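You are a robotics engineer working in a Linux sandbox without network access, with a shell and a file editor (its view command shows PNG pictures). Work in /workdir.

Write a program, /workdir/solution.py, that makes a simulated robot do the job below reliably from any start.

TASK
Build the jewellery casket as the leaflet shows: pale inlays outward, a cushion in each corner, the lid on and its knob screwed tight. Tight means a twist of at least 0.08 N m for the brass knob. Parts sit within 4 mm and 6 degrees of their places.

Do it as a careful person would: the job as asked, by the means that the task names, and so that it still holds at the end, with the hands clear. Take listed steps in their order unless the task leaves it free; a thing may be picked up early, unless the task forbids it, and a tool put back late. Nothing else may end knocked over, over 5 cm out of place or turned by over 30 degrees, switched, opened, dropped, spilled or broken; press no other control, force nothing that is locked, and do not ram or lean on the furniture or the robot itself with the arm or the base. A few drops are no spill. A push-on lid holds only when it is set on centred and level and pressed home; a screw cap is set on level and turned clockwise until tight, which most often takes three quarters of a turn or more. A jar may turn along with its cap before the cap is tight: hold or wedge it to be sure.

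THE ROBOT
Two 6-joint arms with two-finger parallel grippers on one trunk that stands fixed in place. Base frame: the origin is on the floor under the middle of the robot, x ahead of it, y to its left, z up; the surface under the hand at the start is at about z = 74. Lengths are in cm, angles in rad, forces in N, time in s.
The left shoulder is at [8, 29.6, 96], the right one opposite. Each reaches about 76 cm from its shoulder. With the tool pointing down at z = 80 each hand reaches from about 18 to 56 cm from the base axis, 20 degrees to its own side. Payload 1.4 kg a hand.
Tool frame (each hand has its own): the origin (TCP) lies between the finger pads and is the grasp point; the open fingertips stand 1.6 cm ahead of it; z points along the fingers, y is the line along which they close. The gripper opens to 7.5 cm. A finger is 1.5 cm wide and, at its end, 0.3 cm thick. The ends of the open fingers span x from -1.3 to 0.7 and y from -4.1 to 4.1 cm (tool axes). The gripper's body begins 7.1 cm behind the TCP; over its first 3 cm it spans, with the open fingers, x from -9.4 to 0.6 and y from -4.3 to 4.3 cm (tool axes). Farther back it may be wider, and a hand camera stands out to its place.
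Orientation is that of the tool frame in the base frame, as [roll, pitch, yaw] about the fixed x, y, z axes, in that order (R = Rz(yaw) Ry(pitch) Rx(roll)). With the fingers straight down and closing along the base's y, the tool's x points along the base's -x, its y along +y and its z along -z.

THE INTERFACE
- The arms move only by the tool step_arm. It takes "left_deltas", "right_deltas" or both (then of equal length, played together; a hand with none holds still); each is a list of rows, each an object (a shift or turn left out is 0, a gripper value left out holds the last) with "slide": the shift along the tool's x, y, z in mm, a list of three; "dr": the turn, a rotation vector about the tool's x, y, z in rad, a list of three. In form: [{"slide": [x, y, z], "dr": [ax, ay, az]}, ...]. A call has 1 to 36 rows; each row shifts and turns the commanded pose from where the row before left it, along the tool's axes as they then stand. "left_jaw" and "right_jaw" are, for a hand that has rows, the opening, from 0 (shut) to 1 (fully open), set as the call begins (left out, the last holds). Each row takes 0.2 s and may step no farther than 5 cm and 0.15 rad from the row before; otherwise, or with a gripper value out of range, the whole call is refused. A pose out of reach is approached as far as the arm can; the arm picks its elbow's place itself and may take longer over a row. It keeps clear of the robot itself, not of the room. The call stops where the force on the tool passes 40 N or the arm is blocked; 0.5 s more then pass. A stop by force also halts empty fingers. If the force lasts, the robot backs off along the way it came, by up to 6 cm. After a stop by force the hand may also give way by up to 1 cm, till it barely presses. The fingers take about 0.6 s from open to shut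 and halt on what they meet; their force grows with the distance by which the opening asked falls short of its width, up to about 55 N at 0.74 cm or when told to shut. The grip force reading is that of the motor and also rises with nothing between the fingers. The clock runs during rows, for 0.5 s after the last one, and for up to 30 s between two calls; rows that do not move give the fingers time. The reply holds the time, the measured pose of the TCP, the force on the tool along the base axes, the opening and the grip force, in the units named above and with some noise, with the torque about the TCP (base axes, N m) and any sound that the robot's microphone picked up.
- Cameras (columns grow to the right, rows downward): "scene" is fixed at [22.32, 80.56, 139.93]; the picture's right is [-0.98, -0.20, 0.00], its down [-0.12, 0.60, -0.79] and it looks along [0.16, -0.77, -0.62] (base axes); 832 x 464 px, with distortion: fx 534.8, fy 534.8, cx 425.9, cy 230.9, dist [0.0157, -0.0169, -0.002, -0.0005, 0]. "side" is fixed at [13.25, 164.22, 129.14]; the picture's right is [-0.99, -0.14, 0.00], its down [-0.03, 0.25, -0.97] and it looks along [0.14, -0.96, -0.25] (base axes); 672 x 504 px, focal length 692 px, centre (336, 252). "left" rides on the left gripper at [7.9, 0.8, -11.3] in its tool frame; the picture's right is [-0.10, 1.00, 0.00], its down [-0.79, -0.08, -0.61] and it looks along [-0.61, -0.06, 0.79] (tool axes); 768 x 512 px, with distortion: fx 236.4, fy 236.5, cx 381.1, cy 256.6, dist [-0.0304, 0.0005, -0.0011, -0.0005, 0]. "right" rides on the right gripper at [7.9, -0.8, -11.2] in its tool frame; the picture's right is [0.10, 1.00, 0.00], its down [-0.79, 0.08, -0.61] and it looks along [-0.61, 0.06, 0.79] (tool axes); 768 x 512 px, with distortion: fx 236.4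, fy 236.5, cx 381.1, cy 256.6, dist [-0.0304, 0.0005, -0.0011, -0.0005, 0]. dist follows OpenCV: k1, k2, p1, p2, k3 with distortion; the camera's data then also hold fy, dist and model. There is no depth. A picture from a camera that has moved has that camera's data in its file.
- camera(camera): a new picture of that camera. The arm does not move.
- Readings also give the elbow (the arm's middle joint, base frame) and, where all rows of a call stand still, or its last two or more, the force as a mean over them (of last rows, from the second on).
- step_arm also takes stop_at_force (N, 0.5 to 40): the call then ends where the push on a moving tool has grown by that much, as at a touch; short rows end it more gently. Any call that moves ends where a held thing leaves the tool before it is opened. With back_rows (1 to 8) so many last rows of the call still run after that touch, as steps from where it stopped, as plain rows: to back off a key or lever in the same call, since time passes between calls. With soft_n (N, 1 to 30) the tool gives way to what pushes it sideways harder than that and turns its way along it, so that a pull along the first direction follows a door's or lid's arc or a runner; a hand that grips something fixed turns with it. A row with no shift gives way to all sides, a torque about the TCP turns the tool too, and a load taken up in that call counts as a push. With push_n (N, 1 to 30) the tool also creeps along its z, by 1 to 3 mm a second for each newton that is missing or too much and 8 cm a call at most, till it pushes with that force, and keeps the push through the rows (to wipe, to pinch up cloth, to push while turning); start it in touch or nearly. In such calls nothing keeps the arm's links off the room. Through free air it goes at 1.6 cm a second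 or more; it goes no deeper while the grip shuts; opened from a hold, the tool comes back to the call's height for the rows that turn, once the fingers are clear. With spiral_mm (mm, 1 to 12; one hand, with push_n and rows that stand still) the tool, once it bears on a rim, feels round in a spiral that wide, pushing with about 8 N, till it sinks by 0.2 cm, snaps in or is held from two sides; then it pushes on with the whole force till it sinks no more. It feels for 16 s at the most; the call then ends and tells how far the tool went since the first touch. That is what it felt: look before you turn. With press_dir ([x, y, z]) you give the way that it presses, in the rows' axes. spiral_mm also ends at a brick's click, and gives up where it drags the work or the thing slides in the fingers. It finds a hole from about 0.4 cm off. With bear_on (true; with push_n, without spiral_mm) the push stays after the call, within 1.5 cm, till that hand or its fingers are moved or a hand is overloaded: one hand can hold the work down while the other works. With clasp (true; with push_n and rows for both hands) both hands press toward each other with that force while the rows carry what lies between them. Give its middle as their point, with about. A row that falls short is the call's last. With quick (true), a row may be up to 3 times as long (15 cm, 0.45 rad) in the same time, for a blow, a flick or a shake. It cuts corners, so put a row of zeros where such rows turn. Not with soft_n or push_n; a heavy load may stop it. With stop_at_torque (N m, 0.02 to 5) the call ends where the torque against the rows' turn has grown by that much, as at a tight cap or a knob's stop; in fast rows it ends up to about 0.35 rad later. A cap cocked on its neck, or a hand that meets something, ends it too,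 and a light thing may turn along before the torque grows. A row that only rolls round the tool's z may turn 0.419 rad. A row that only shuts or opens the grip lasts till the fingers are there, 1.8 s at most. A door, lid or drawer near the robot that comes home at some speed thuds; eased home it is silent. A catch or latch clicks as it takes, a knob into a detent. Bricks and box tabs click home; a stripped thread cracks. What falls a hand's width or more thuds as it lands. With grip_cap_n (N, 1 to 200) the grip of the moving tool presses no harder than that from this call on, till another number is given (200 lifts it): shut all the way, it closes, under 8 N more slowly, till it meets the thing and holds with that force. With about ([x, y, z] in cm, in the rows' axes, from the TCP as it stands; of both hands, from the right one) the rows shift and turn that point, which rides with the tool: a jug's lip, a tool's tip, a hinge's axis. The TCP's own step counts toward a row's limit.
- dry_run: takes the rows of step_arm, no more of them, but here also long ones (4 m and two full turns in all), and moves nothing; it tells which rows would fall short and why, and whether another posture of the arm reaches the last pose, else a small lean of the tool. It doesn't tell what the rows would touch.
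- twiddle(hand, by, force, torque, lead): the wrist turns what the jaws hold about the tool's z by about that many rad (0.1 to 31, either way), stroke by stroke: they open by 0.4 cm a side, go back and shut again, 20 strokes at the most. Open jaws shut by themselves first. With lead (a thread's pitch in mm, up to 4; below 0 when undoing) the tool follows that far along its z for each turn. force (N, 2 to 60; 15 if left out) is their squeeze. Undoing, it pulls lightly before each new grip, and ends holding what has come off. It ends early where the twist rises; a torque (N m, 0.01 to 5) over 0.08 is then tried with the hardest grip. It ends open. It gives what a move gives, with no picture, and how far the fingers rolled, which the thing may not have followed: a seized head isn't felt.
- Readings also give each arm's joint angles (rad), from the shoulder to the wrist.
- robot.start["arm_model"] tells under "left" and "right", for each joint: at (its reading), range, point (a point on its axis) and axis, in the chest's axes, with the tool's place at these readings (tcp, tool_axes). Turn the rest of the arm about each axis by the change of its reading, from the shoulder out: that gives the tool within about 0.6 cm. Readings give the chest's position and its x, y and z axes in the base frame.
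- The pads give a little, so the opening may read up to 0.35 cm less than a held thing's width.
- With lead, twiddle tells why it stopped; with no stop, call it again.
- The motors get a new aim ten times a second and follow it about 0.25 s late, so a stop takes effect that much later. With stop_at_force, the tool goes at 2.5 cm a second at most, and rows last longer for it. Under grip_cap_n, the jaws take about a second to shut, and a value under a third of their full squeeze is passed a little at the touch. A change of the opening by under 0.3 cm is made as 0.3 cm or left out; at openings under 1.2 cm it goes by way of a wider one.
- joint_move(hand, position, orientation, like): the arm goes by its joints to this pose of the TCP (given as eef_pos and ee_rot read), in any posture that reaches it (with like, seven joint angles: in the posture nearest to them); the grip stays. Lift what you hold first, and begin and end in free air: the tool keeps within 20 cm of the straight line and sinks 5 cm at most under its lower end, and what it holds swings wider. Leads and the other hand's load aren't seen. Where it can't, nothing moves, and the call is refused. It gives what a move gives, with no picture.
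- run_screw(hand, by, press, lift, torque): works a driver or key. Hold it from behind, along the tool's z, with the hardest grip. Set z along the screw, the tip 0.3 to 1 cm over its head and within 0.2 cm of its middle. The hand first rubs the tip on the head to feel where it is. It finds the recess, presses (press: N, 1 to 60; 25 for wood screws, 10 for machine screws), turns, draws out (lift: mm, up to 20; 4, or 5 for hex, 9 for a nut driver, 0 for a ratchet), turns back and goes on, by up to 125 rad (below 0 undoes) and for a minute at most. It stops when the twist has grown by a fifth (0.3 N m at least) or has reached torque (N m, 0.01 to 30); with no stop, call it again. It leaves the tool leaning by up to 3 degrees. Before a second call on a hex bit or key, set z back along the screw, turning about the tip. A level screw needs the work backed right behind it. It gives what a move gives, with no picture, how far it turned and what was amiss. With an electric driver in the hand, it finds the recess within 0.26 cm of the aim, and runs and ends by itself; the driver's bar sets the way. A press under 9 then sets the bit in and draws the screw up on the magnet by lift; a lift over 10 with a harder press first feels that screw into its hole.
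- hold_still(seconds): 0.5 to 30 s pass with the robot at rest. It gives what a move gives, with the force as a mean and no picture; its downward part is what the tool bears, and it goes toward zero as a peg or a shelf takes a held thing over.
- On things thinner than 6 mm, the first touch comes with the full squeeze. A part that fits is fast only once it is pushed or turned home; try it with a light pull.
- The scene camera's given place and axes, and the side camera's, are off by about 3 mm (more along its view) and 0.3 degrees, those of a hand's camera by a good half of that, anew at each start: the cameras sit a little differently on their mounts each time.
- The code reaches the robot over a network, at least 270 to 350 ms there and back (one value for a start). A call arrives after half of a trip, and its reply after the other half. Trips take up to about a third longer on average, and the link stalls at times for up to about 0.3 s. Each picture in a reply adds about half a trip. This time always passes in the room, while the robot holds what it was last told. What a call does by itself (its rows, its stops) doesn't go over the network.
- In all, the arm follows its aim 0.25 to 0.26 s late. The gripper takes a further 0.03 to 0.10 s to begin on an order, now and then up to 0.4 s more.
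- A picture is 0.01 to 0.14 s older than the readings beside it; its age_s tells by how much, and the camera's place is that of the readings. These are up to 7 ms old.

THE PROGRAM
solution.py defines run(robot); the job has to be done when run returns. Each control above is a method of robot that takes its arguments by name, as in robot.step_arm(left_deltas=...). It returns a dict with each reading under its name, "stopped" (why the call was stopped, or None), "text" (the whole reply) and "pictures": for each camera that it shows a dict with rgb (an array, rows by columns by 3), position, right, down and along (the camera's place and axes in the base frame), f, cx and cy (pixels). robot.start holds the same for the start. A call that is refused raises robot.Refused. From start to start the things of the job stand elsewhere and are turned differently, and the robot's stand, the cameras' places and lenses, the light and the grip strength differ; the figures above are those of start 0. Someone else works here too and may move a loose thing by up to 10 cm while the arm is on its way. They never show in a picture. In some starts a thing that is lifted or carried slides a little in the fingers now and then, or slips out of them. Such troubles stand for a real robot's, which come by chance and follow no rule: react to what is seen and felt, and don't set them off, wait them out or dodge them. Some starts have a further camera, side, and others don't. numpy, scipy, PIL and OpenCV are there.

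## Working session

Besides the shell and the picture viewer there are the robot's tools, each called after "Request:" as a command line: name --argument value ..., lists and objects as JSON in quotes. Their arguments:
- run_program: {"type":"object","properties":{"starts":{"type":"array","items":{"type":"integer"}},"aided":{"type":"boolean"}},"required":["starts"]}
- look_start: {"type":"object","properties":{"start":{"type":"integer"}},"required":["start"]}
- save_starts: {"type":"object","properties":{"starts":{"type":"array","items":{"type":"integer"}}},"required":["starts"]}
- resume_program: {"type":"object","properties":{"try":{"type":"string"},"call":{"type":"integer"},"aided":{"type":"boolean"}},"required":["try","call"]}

Start 0 reads:
time_s: 0.0
left_eef_pos: [31.63, 24.16, 102.2]
left_ee_rot: [3.128, 0.005, 3.133]
left_contact_force: [-0.7, 0.2, -0.2]
left_torque: [-0.01, -0.02, 0.01]
left_finger_gap: 7.49
left_finger_force: 0.1
left_joint angles: [0.201, 0.14, 0.0, 1.508, 1.492, 1.585, 0.194]
left_elbow: [11.49, 28.93, 122.09]
right_eef_pos: [26.38, -6.93, 96.73]
right_ee_rot: [-3.135, 0.005, -3.124]
right_contact_force: [-0.2, -0.7, 0.1]
right_torque: [0.03, 0.0, -0.02]
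right_finger_gap: 7.49
right_finger_force: 0.0
right_joint angles: [0.756, 0.257, 0.0, 1.585, 1.302, 1.58, 0.738]
right_elbow: [12.29, -24.01, 121.51]
chest position: [0.0, 0.01, 96.0]
chest axes: [[1.0, 0.0, 0.0], [0.0, 1.0, 0.0], [0.0, 0.0, 1.0]]
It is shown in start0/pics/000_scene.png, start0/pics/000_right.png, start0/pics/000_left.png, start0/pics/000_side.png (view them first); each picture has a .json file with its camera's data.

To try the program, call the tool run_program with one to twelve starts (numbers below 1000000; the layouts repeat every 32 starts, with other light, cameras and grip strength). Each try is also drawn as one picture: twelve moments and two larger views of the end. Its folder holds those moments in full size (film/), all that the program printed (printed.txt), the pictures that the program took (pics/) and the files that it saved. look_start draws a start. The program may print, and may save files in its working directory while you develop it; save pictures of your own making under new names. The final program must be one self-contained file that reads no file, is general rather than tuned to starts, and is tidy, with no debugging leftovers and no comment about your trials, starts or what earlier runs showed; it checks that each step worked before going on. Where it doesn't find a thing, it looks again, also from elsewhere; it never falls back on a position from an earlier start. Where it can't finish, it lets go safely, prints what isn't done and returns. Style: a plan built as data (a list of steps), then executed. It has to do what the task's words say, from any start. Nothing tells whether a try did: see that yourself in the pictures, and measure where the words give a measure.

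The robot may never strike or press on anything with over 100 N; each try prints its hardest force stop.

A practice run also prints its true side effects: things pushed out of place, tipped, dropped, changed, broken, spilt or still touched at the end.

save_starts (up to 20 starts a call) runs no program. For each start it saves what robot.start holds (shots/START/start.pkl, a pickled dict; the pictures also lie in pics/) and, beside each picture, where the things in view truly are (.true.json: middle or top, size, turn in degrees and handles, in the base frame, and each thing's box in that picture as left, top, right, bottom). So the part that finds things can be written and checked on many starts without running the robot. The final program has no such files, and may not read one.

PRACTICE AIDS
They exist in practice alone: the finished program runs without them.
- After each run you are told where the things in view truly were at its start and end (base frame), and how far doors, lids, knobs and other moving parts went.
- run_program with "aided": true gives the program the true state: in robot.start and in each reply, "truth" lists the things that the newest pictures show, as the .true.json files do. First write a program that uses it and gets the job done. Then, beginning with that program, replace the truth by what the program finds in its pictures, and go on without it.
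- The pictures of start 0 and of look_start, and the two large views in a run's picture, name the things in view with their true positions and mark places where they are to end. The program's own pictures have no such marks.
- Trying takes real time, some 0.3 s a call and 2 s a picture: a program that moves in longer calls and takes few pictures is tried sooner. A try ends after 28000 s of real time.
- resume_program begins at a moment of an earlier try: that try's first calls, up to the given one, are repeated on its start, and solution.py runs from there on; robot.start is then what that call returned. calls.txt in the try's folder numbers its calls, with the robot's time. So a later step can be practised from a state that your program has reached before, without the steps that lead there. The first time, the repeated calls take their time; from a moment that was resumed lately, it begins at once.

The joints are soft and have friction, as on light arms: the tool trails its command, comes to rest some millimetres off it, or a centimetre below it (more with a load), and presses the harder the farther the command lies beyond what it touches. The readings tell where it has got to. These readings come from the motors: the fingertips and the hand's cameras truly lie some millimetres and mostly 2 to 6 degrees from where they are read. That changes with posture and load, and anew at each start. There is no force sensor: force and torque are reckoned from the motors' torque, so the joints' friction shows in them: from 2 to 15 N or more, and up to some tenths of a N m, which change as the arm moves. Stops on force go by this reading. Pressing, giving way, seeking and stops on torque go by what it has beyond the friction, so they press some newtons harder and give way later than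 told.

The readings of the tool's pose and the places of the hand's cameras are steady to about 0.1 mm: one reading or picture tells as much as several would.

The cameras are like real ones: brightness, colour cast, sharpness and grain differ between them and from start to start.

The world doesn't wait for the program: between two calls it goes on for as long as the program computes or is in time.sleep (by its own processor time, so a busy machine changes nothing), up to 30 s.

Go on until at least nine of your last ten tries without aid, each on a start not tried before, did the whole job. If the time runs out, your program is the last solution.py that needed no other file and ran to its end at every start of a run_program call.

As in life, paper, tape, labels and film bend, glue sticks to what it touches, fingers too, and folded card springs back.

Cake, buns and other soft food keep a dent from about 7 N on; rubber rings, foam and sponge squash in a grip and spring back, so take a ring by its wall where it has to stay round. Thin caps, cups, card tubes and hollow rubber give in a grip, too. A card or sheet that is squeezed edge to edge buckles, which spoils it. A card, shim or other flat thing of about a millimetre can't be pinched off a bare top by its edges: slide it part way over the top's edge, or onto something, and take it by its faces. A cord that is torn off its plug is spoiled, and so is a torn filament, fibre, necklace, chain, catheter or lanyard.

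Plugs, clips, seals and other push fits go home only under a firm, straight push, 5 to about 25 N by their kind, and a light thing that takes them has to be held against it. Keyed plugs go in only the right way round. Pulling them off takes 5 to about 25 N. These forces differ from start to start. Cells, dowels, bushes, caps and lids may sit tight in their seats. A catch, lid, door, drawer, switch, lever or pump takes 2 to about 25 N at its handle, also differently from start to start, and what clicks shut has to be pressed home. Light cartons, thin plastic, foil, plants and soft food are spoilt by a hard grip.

```bash
cd /workdir; ls -laR . | head -50; for f in start0/pics/*.json; do echo $f; cat $f; echo; done; nproc; free -g; python3 -c "import numpy, scipy, cv2, PIL; print(numpy.__version__, scipy.__version__, cv2.__version__)"; python3 --version
```

```text
.:
total 16
drwxr-xr-x  4 agent agent 4096 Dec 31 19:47 .
drwxr-xr-x 22 root  root  4096 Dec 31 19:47 ..
drwxr-xr-x  2 agent agent 4096 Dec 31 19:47 pics
drwxr-xr-x  3 agent agent 4096 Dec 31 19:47 start0

./pics:
total 8
drwxr-xr-x 2 agent agent 4096 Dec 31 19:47 .
drwxr-xr-x 4 agent agent 4096 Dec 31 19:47 ..

./start0:
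total 12
drwxr-xr-x 3 agent agent 4096 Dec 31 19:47 .
drwxr-xr-x 4 agent agent 4096 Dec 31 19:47 ..
drwxr-xr-x 2 agent agent 4096 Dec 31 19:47 pics

./start0/pics:
total 2004
drwxr-xr-x 2 agent agent   4096 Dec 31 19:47 .
drwxr-xr-x 3 agent agent   4096 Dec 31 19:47 ..
-rw-r--r-- 1 agent agent    275 Jan  1  1970 000_left.json
-rw-r--r-- 1 agent agent 448499 Jan  1  1970 000_left.png
-rw-r--r-- 1 agent agent    276 Jan  1  1970 000_right.json
-rw-r--r-- 1 agent agent 524749 Jan  1  1970 000_right.png
-rw-r--r-- 1 agent agent    274 Jan  1  1970 000_scene.json
-rw-r--r-- 1 agent agent 545662 Jan  1  1970 000_scene.png
-rw-r--r-- 1 agent agent    198 Jan  1  1970 000_side.json
-rw-r--r-- 1 agent agent 496486 Jan  1  1970 000_side.png
start0/pics/000_left.json
{"position": [23.66, 24.74, 113.35], "right": [0.1072, 0.9941, 0.0144], "down": [0.783, -0.0933, 0.615], "along": [0.6127, -0.0546, -0.7884], "f": 236.4, "cx": 381.1, "cy": 256.6, "fy": 236.5, "dist": [-0.0304, 0.0005, -0.0011, -0.0005, 0], "model": "radial", "age_s": 0.028}
start0/pics/000_right.json
{"position": [18.4, -7.83, 107.91], "right": [-0.1134, 0.9935, -0.0064], "down": [0.7817, 0.0932, 0.6166], "along": [0.6132, 0.0649, -0.7873], "f": 236.4, "cx": 381.1, "cy": 256.6, "fy": 236.5, "dist": [-0.0304, 0.0005, -0.0011, -0.0005, 0], "model": "radial", "age_s": 0.046}
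start0/pics/000_scene.json
{"position": [22.32, 80.56, 139.93], "right": [-0.9802, -0.1979, 0.0], "down": [-0.1218, 0.6033, -0.7881], "along": [0.156, -0.7725, -0.6155], "f": 534.8, "cx": 425.9, "cy": 230.9, "fy": 534.8, "dist": [0.0157, -0.0169, -0.002, -0.0005, 0], "model": "radial", "age_s": 0.06}
start0/pics/000_side.json
{"position": [13.25, 164.22, 129.14], "right": [-0.9901, -0.1403, 0.0], "down": [-0.0349, 0.2464, -0.9685], "along": [0.1359, -0.9589, -0.2489], "f": 692.4, "cx": 336.0, "cy": 252.0, "age_s": 0.095}
2
               total        used        free      shared  buff/cache   available
Mem:               3           0           3           0           0           3
Swap:              0           0           0
2.3.5 1.16.1 4.12.0
Python 3.13.15
```

View /workdir/start0/pics/000_scene.png

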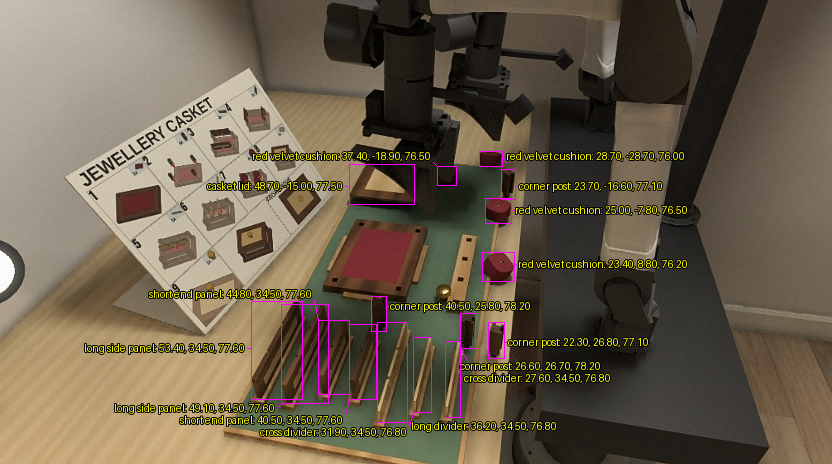

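View /workdir/start0/pics/000_right.png

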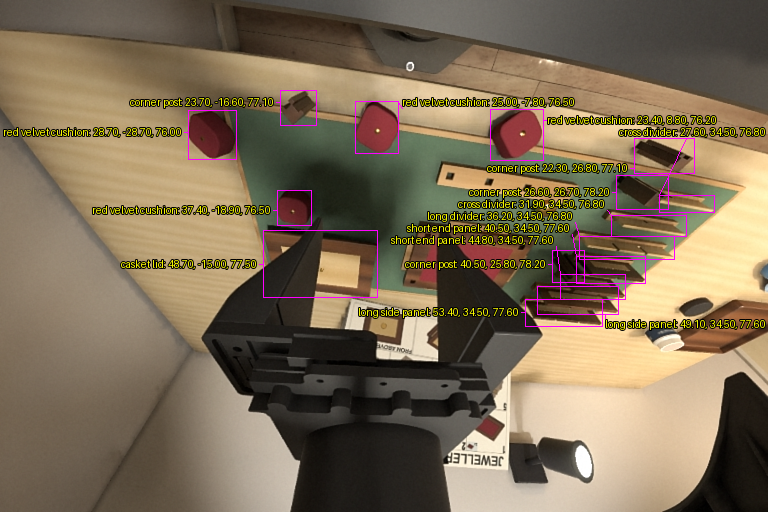

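View /workdir/start0/pics/000_left.png

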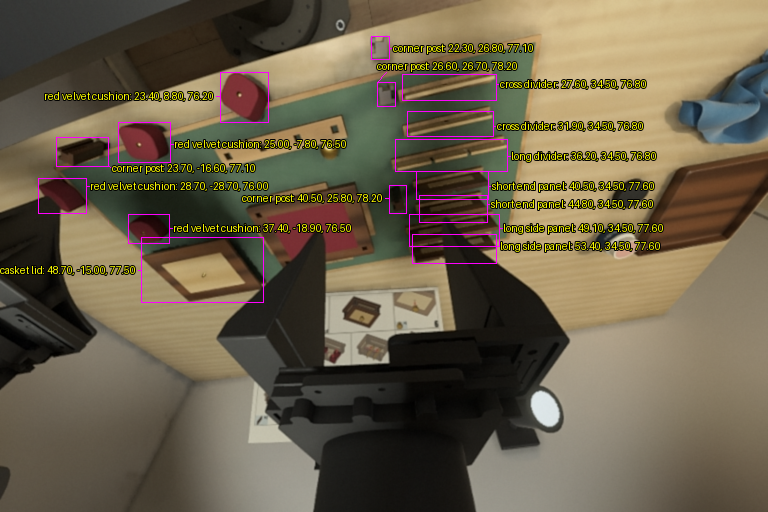

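View /workdir/start0/pics/000_side.png

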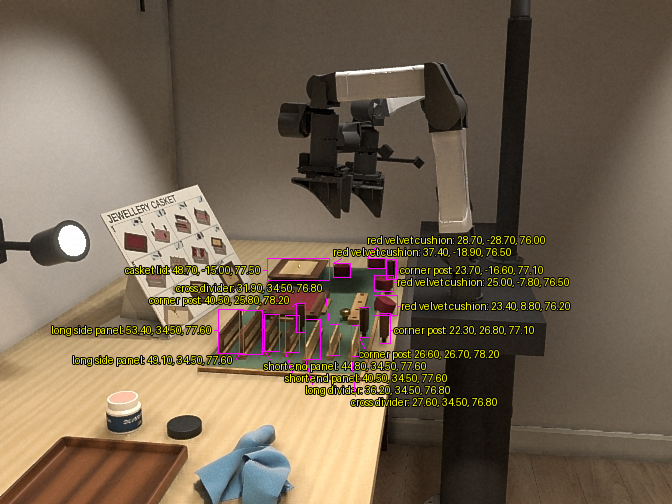

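Request:
save_starts --starts '[0,1,2,3,4,5,6,7,8,9,10,11,12,13,14,15]'

```text
shots/0: start.pkl, pics/000_scene.true.json, pics/000_right.true.json, pics/000_left.true.json, pics/000_side.true.json
shots/1: start.pkl, pics/000_scene.true.json, pics/000_right.true.json, pics/000_left.true.json, pics/000_side.true.json
shots/2: start.pkl, pics/000_scene.true.json, pics/000_right.true.json, pics/000_left.true.json, pics/000_side.true.json
shots/3: start.pkl, pics/000_scene.true.json, pics/000_right.true.json, pics/000_left.true.json, pics/000_side.true.json
shots/4: start.pkl, pics/000_scene.true.json, pics/000_right.true.json, pics/000_left.true.json, pics/000_side.true.json
shots/5: start.pkl, pics/000_scene.true.json, pics/000_right.true.json, pics/000_left.true.json, pics/000_side.true.json
shots/6: start.pkl, pics/000_scene.true.json, pics/000_right.true.json, pics/000_left.true.json, pics/000_side.true.json
shots/7: start.pkl, pics/000_scene.true.json, pics/000_right.true.json, pics/000_left.true.json, pics/000_side.true.json
shots/8: start.pkl, pics/000_scene.true.json, pics/000_right.true.json, pics/000_left.true.json, pics/000_side.true.json
shots/9: start.pkl, pics/000_scene.true.json, pics/000_right.true.json, pics/000_left.true.json, pics/000_side.true.json
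shots/10: start.pkl, pics/000_scene.true.json, pics/000_right.true.json, pics/000_left.true.json, pics/000_side.true.json
shots/11: start.pkl, pics/000_scene.true.json, pics/000_right.true.json, pics/000_left.true.json, pics/000_side.true.json
shots/12: start.pkl, pics/000_scene.true.json, pics/000_right.true.json, pics/000_left.true.json, pics/000_side.true.json
shots/13: start.pkl, pics/000_scene.true.json, pics/000_right.true.json, pics/000_left.true.json, pics/000_side.true.json
shots/14: start.pkl, pics/000_scene.true.json, pics/000_right.true.json, pics/000_left.true.json, pics/000_side.true.json
shots/15: start.pkl, pics/000_scene.true.json, pics/000_right.true.json, pics/000_left.true.json, pics/000_side.true.json
```

```bash
cd /workdir; ls -R shots/0; cat shots/0/pics/000_scene.true.json; echo; python3 -c "
import pickle
d=pickle.load(open('shots/0/start.pkl','rb'))
for k,v in d.items():
    if k!='pictures': print(k, repr(v)[:3000])
for k,v in d['pictures'].items():
    print(k,{a:(b if a!='rgb' else b.shape) for a,b in v.items()})
"
```

```text
shots/0:
pics
start.pkl

shots/0/pics:
000_left.json
000_left.png
000_left.true.json
000_right.json
000_right.png
000_right.true.json
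000_scene.json
000_scene.png
000_scene.true.json
000_side.json
000_side.png
000_side.true.json
{"time_s": 0.0, "things": [{"name": "corner post", "centre": [40.5, 25.8, 78.2], "size": [1.8, 1.8, 6.2], "yaw": 7.0, "tilt": 0, "foot_top_z": [75.1, 81.3], "box": [371, 296, 386, 331]}, {"name": "corner post", "centre": [26.6, 26.7, 78.2], "size": [1.8, 1.8, 6.2], "yaw": -94.0, "tilt": 0, "foot_top_z": [75.1, 81.4], "box": [460, 313, 475, 348]}, {"name": "corner post", "centre": [22.3, 26.8, 77.1], "size": [1.8, 1.8, 6.2], "yaw": -10.0, "tilt": 0, "foot_top_z": [74.0, 80.3], "box": [488, 322, 504, 358]}, {"name": "corner post", "centre": [23.7, -16.6, 77.1], "size": [1.8, 1.8, 6.2], "yaw": -48.0, "tilt": 0, "foot_top_z": [74.0, 80.3], "box": [501, 169, 515, 199]}, {"name": "long side panel", "centre": [53.4, 34.5, 77.6], "size": [14.9, 0.7, 5.0], "yaw": -90.0, "tilt": 0, "foot_top_z": [75.1, 80.1], "box": [251, 301, 302, 399]}, {"name": "long side panel", "centre": [49.1, 34.5, 77.6], "size": [14.9, 0.7, 5.0], "yaw": -90.0, "tilt": 0, "foot_top_z": [75.1, 80.1], "box": [281, 304, 328, 403]}, {"name": "short end panel", "centre": [44.8, 34.5, 77.6], "size": [10.1, 0.7, 5.0], "yaw": -90.0, "tilt": 0, "foot_top_z": [75.1, 80.1], "box": [318, 320, 349, 394]}, {"name": "short end panel", "centre": [40.5, 34.5, 77.6], "size": [10.1, 0.7, 5.0], "yaw": -90.0, "tilt": 0, "foot_top_z": [75.1, 80.1], "box": [349, 324, 376, 399]}, {"name": "long divider", "centre": [36.2, 34.5, 76.8], "size": [15.8, 0.4, 3.4], "yaw": -90.0, "tilt": 0, "foot_top_z": [75.1, 78.5], "box": [377, 322, 407, 422]}, {"name": "cross divider", "centre": [31.9, 34.5, 76.8], "size": [11.0, 0.4, 3.4], "yaw": -90.0, "tilt": 0, "foot_top_z": [75.1, 78.5], "box": [413, 337, 431, 412]}, {"name": "cross divider", "centre":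 [27.6, 34.5, 76.8], "size": [11.0, 0.4, 3.4], "yaw": -90.0, "tilt": 0, "foot_top_z": [75.1, 78.5], "box": [445, 341, 460, 417]}, {"name": "red velvet cushion", "centre": [37.4, -18.9, 76.5], "size": [4.3, 4.3, 2.8], "yaw": 177.0, "tilt": 0, "foot_top_z": [75.1, 77.9], "box": [437, 166, 456, 185]}, {"name": "red velvet cushion", "centre": [28.7, -28.7, 76.0], "size": [4.3, 4.3, 2.8], "yaw": 53.0, "tilt": 18, "foot_top_z": [73.8, 78.3], "box": [479, 151, 502, 166]}, {"name": "red velvet cushion", "centre": [25.0, -7.8, 76.5], "size": [4.3, 4.3, 2.8], "yaw": 69.0, "tilt": 0, "foot_top_z": [75.1, 77.9], "box": [485, 198, 511, 223]}, {"name": "red velvet cushion", "centre": [23.4, 8.8, 76.2], "size": [4.3, 4.3, 2.8], "yaw": 131.0, "tilt": 23, "foot_top_z": [73.7, 78.6], "box": [482, 252, 514, 281]}, {"name": "casket lid", "centre": [48.7, -15.0, 77.5], "size": [18.4, 13.6, 2.0], "yaw": -90.0, "tilt": 0, "foot_top_z": [76.5, 78.5], "box": [349, 164, 414, 204]}]}
stopped None
text 'time_s: 0.0\nleft_eef_pos: [31.63, 24.16, 102.2]\nleft_ee_rot: [3.128, 0.005, 3.133]\nleft_contact_force: [-0.7, 0.2, -0.2]\nleft_torque: [-0.01, -0.02, 0.01]\nleft_finger_gap: 7.49\nleft_finger_force: 0.1\nleft_joint angles: [0.201, 0.14, 0.0, 1.508, 1.492, 1.585, 0.194]\nleft_elbow: [11.49, 28.93, 122.09]\nright_eef_pos: [26.38, -6.93, 96.73]\nright_ee_rot: [-3.135, 0.005, -3.124]\nright_contact_force: [-0.2, -0.7, 0.1]\nright_torque: [0.03, 0.0, -0.02]\nright_finger_gap: 7.49\nright_finger_force: 0.0\nright_joint angles: [0.756, 0.257, 0.0, 1.585, 1.302, 1.58, 0.738]\nright_elbow: [12.29, -24.01, 121.51]\nchest position: [0.0, 0.01, 96.0]\nchest axes: [[1.0, 0.0, 0.0], [0.0, 1.0, 0.0], [0.0, 0.0, 1.0]]'
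time_s 0.0
left_eef_pos [31.63, 24.16, 102.2]
left_ee_rot [3.128, 0.005, 3.133]
left_contact_force [-0.7, 0.2, -0.2]
left_torque [-0.01, -0.02, 0.01]
left_finger_gap 7.49
left_finger_force 0.1
left_joint angles [0.201, 0.14, 0.0, 1.508, 1.492, 1.585, 0.194]
left_elbow [11.49, 28.93, 122.09]
right_eef_pos [26.38, -6.93, 96.73]
right_ee_rot [-3.135, 0.005, -3.124]
right_contact_force [-0.2, -0.7, 0.1]
right_torque [0.03, 0.0, -0.02]
right_finger_gap 7.49
right_finger_force 0.0
right_joint angles [0.756, 0.257, 0.0, 1.585, 1.302, 1.58, 0.738]
right_elbow [12.29, -24.01, 121.51]
chest position [0.0, 0.01, 96.0]
chest axes [[1.0, 0.0, 0.0], [0.0, 1.0, 0.0], [0.0, 0.0, 1.0]]
arm_model {'left': {'at': [0.20124, 0.1391, 0.0, 1.50831, 1.49243, 1.58511, 0.19286], 'range': [[-2.58309, 3.01942], [-1.53589, 2.05949], [0.0, 0.0], [0.03491, 3.05433], [-1.53589, 1.53589], [0.03491, 3.10669], [-2.05949, 2.05949]], 'point': [[6.0, 30.0, -4.09], [7.96, 29.6, 0.0], [7.96, 29.6, 0.0], [11.55, 28.87, 26.15], [35.93, 23.89, 30.25], [39.81, 23.1, 22.86], [35.96, 23.94, 19.32]], 'axis': [[0.0, 0.0, -1.0], [0.1998, 0.9798, 0.0], [0.0, 0.0, 0.0], [0.1998, 0.9798, 0.0], [0.1998, 0.9798, 0.0], [0.9798, -0.1998, 0.0017], [-0.0045, -0.0137, 0.9999]], 'slides': [False, False, False, False, False, False, False], 'tcp': [31.62, 24.16, 6.2], 'tool_axes': [[-1.0, 0.0083, -0.0044], [0.0082, 0.9999, 0.0138], [0.0045, 0.0137, -0.9999]]}, 'right': {'at': [0.75538, 0.25639, 0.0, 1.58406, 1.30114, 1.57917, 0.7381], 'range': [[-2.58309, 3.01942], [-1.53589, 2.05949], [0.0, 0.0], [0.03491, 3.05433], [-1.53589, 1.53589], [0.03491, 3.10669], [-2.05949, 2.05949]], 'point': [[6.0, -30.0, -4.09], [7.45, -28.63, 0.0], [7.45, -28.63, 0.0], [12.33, -24.04, 25.54], [30.69, -6.75, 24.79], [33.56, -4.05, 17.39], [30.71, -6.78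, 13.86]], 'axis': [[0.0, 0.0, 1.0], [-0.6855, 0.7281, 0.0], [0.0, 0.0, 0.0], [-0.6855, 0.7281, 0.0], [-0.6855, 0.7281, 0.0], [-0.7281, -0.6855, 0.0002], [0.0056, -0.0062, -1.0]], 'slides': [False, False, False, False, False, False, False], 'tcp': [26.38, -6.94, 0.74], 'tool_axes': [[-0.9998, -0.0173, -0.0055], [-0.0172, 0.9998, -0.0063], [0.0056, -0.0062, -1.0]]}}
scene {'position': array([ 22.32,  80.56, 139.93]), 'right': array([-0.9802, -0.1979,  0.    ]), 'down': array([-0.1218,  0.6033, -0.7881]), 'along': array([ 0.156 , -0.7725, -0.6155]), 'f': 534.8, 'cx': 425.9, 'cy': 230.9, 'fy': 534.8, 'dist': array([ 0.0157, -0.0169, -0.002 , -0.0005,  0.    ]), 'model': 'radial', 'age_s': 0.06, 'rgb': (464, 832, 3)}
right {'position': array([ 18.4 ,  -7.83, 107.91]), 'right': array([-0.1134,  0.9935, -0.0064]), 'down': array([0.7817, 0.0932, 0.6166]), 'along': array([ 0.6132,  0.0649, -0.7873]), 'f': 236.4, 'cx': 381.1, 'cy': 256.6, 'fy': 236.5, 'dist': array([-0.0304,  0.0005, -0.0011, -0.0005,  0.    ]), 'model': 'radial', 'age_s': 0.046, 'rgb': (512, 768, 3)}
left {'position': array([ 23.66,  24.74, 113.35]), 'right': array([0.1072, 0.9941, 0.0144]), 'down': array([ 0.783 , -0.0933,  0.615 ]), 'along': array([ 0.6127, -0.0546, -0.7884]), 'f': 236.4, 'cx': 381.1, 'cy': 256.6, 'fy': 236.5, 'dist': array([-0.0304,  0.0005, -0.0011, -0.0005,  0.    ]), 'model': 'radial', 'age_s': 0.028, 'rgb': (512, 768, 3)}
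side {'position': array([ 13.25, 164.22, 129.14]), 'right': array([-0.9901, -0.1403,  0.    ]), 'down': array([-0.0349,  0.2464, -0.9685]), 'along': array([ 0.1359, -0.9589, -0.2489]), 'f': 692.4, 'cx': 336.0, 'cy': 252.0, 'age_s': 0.095, 'rgb': (504, 672, 3)}
```

```bash
cd /workdir; mkdir -p v; python3 -c "
import cv2
im=cv2.imread('shots/0/pics/000_scene.png')
cv2.imwrite('v/a.png',cv2.resize(im[60:340,50:350],None,fx=4,fy=4,interpolation=cv2.INTER_CUBIC))
cv2.imwrite('v/b.png',cv2.resize(im[130:450,220:540],None,fx=4,fy=4,interpolation=cv2.INTER_CUBIC))
import numpy as np
ims=[cv2.imread(f'shots/{i}/pics/000_scene.png') for i in range(16)]
print([i.shape for i in ims])
cv2.imwrite('v/c.png',np.vstack([np.hstack(ims[r*2:r*2+2]) for r in range(4)]))
cv2.imwrite('v/d.png',np.vstack([np.hstack(ims[r*2:r*2+2]) for r in range(4,8)]))
"
```

```text
[(464, 832, 3), (464, 832, 3), (464, 832, 3), (464, 832, 3), (464, 832, 3), (464, 832, 3), (464, 832, 3), (464, 832, 3), (464, 832, 3), (464, 832, 3), (464, 832, 3), (464, 832, 3), (464, 832, 3), (464, 832, 3), (464, 832, 3), (464, 832, 3)]
```

View /workdir/v/a.png

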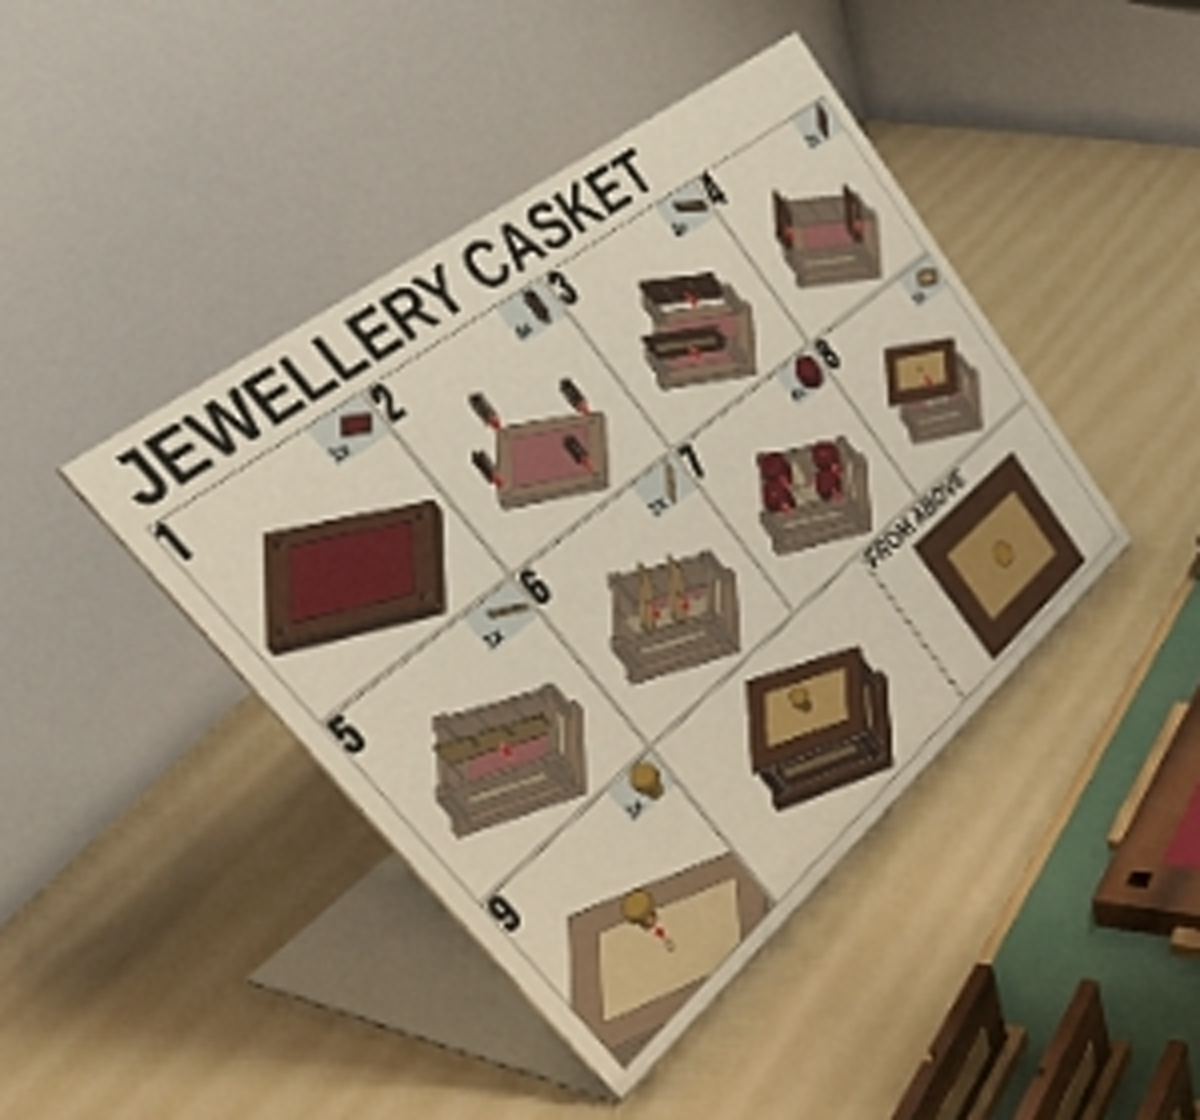

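View /workdir/v/b.png

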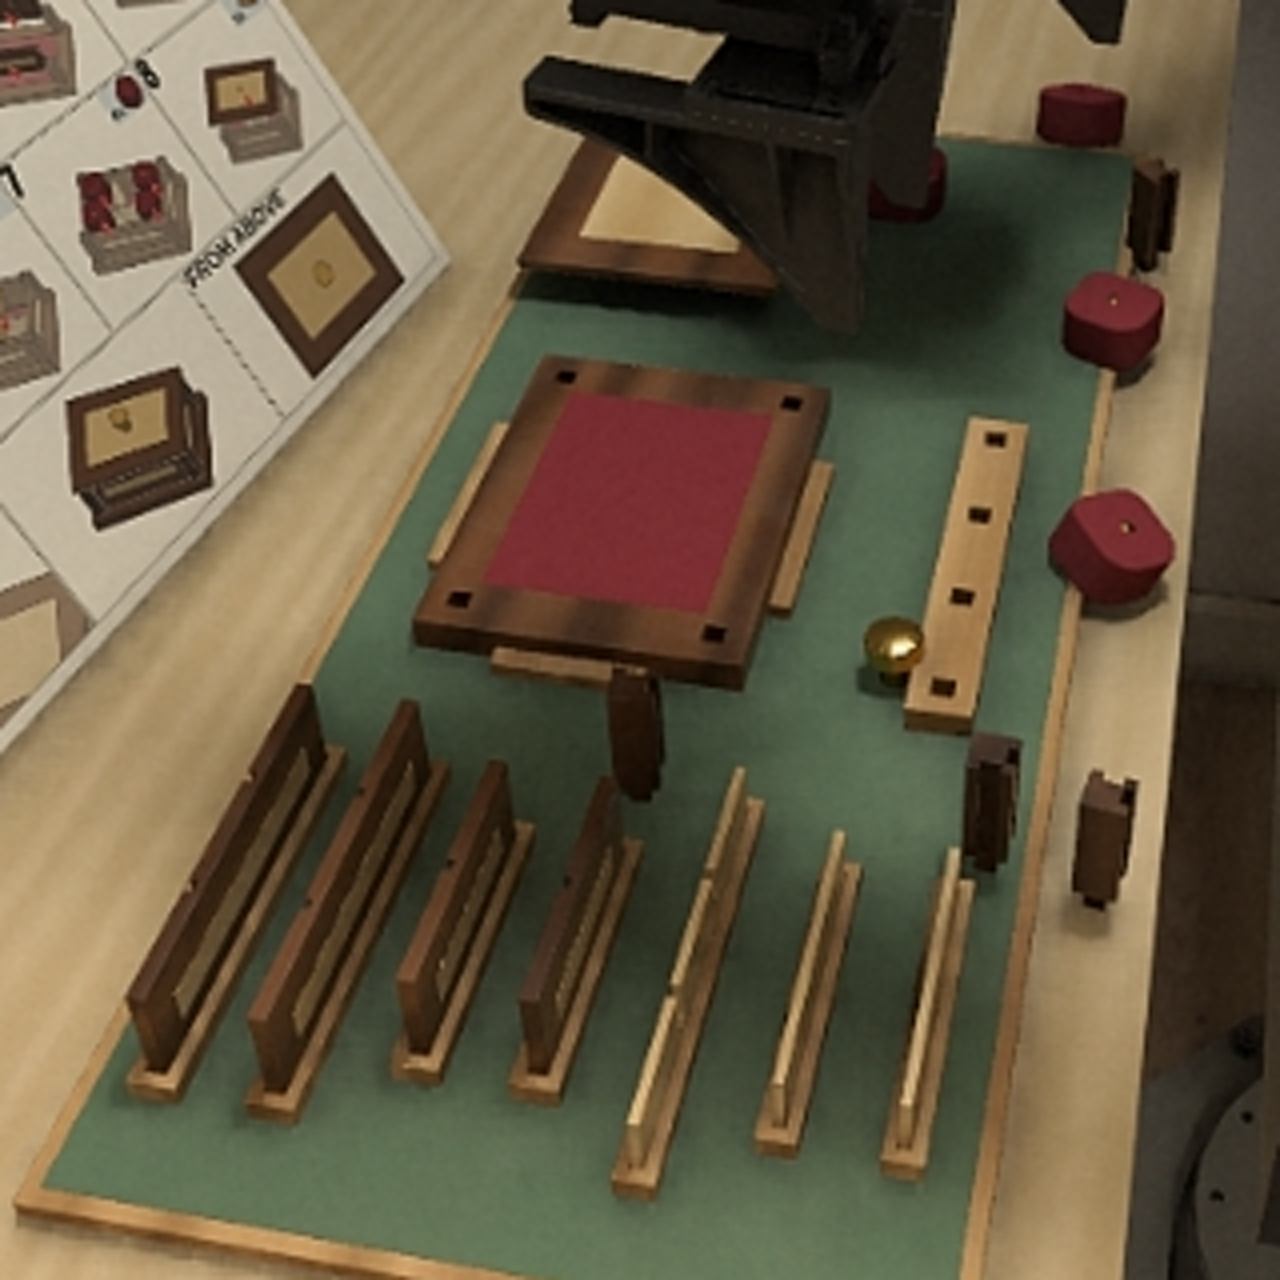

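View /workdir/v/c.png

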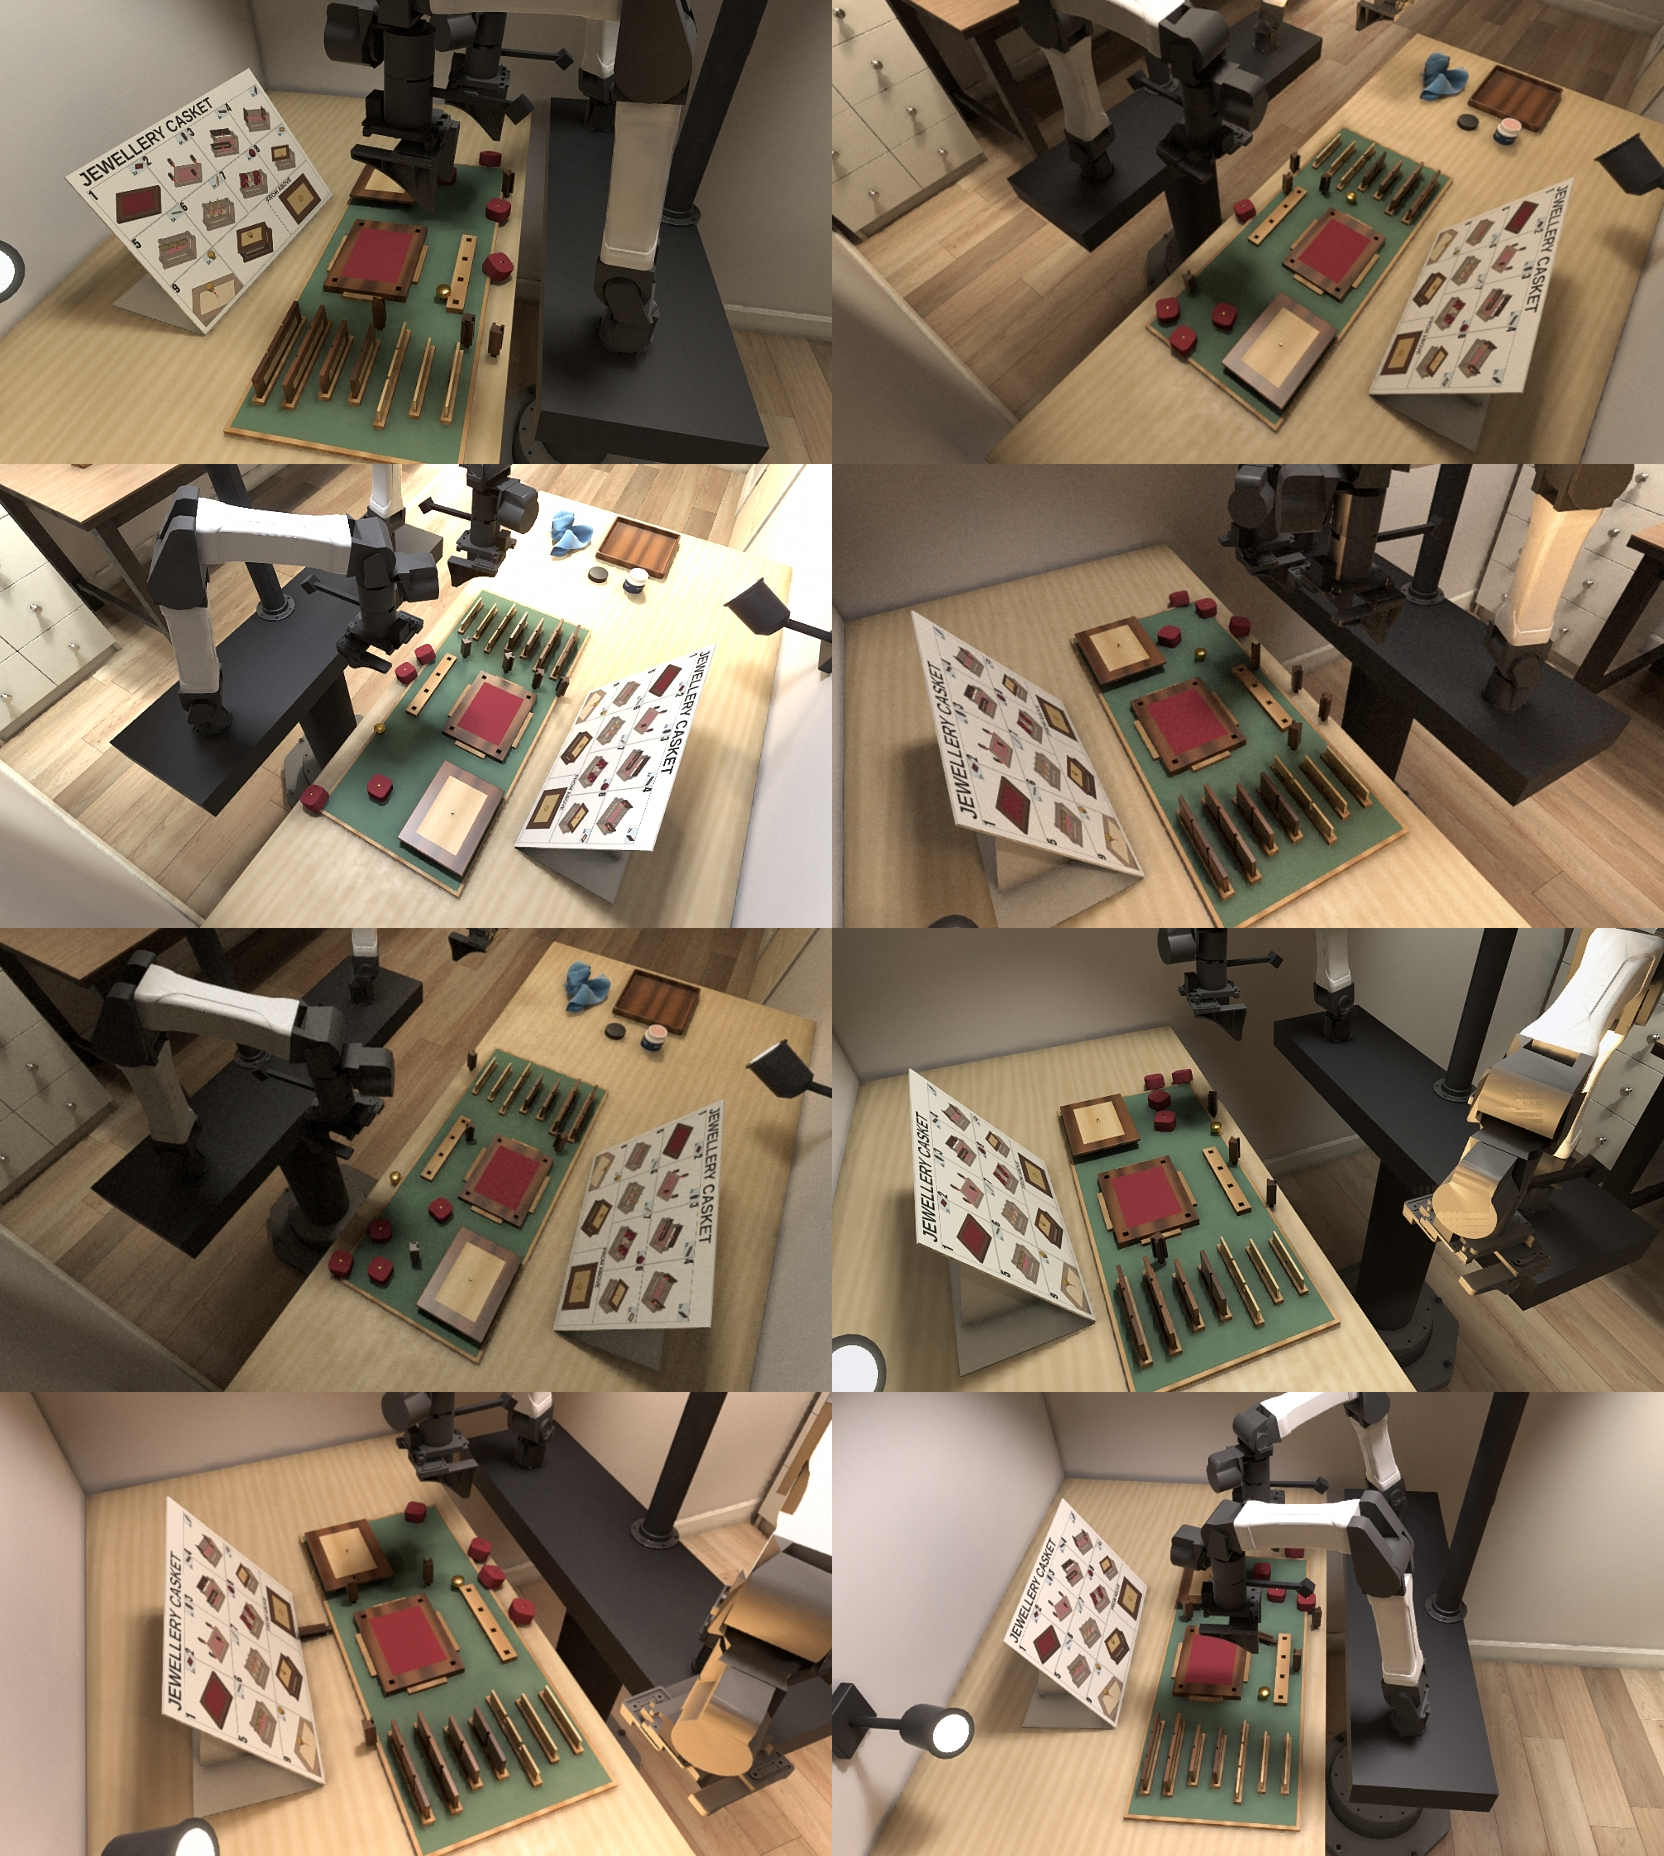

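Request:
save_starts --starts '[16,17,18,19,20,21,22,23,24,25,26,27,28,29,30,31]'

```text
shots/16: start.pkl, pics/000_scene.true.json, pics/000_right.true.json, pics/000_left.true.json, pics/000_side.true.json
shots/17: start.pkl, pics/000_scene.true.json, pics/000_right.true.json, pics/000_left.true.json, pics/000_side.true.json
shots/18: start.pkl, pics/000_scene.true.json, pics/000_right.true.json, pics/000_left.true.json, pics/000_side.true.json
shots/19: start.pkl, pics/000_scene.true.json, pics/000_right.true.json, pics/000_left.true.json, pics/000_side.true.json
shots/20: start.pkl, pics/000_scene.true.json, pics/000_right.true.json, pics/000_left.true.json, pics/000_side.true.json
shots/21: start.pkl, pics/000_scene.true.json, pics/000_right.true.json, pics/000_left.true.json, pics/000_side.true.json
shots/22: start.pkl, pics/000_scene.true.json, pics/000_right.true.json, pics/000_left.true.json, pics/000_side.true.json
shots/23: start.pkl, pics/000_scene.true.json, pics/000_right.true.json, pics/000_left.true.json, pics/000_side.true.json
shots/24: start.pkl, pics/000_scene.true.json, pics/000_right.true.json, pics/000_left.true.json, pics/000_side.true.json
shots/25: start.pkl, pics/000_scene.true.json, pics/000_right.true.json, pics/000_left.true.json, pics/000_side.true.json
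shots/26: start.pkl, pics/000_scene.true.json, pics/000_right.true.json, pics/000_left.true.json, pics/000_side.true.json
shots/27: start.pkl, pics/000_scene.true.json, pics/000_right.true.json, pics/000_left.true.json, pics/000_side.true.json
shots/28: start.pkl, pics/000_scene.true.json, pics/000_right.true.json, pics/000_left.true.json, pics/000_side.true.json
shots/29: start.pkl, pics/000_scene.true.json, pics/000_right.true.json, pics/000_left.true.json, pics/000_side.true.json
shots/30: start.pkl, pics/000_scene.true.json, pics/000_right.true.json, pics/000_left.true.json, pics/000_side.true.json
shots/31: start.pkl, pics/000_scene.true.json, pics/000_right.true.json, pics/000_left.true.json, pics/000_side.true.json
```

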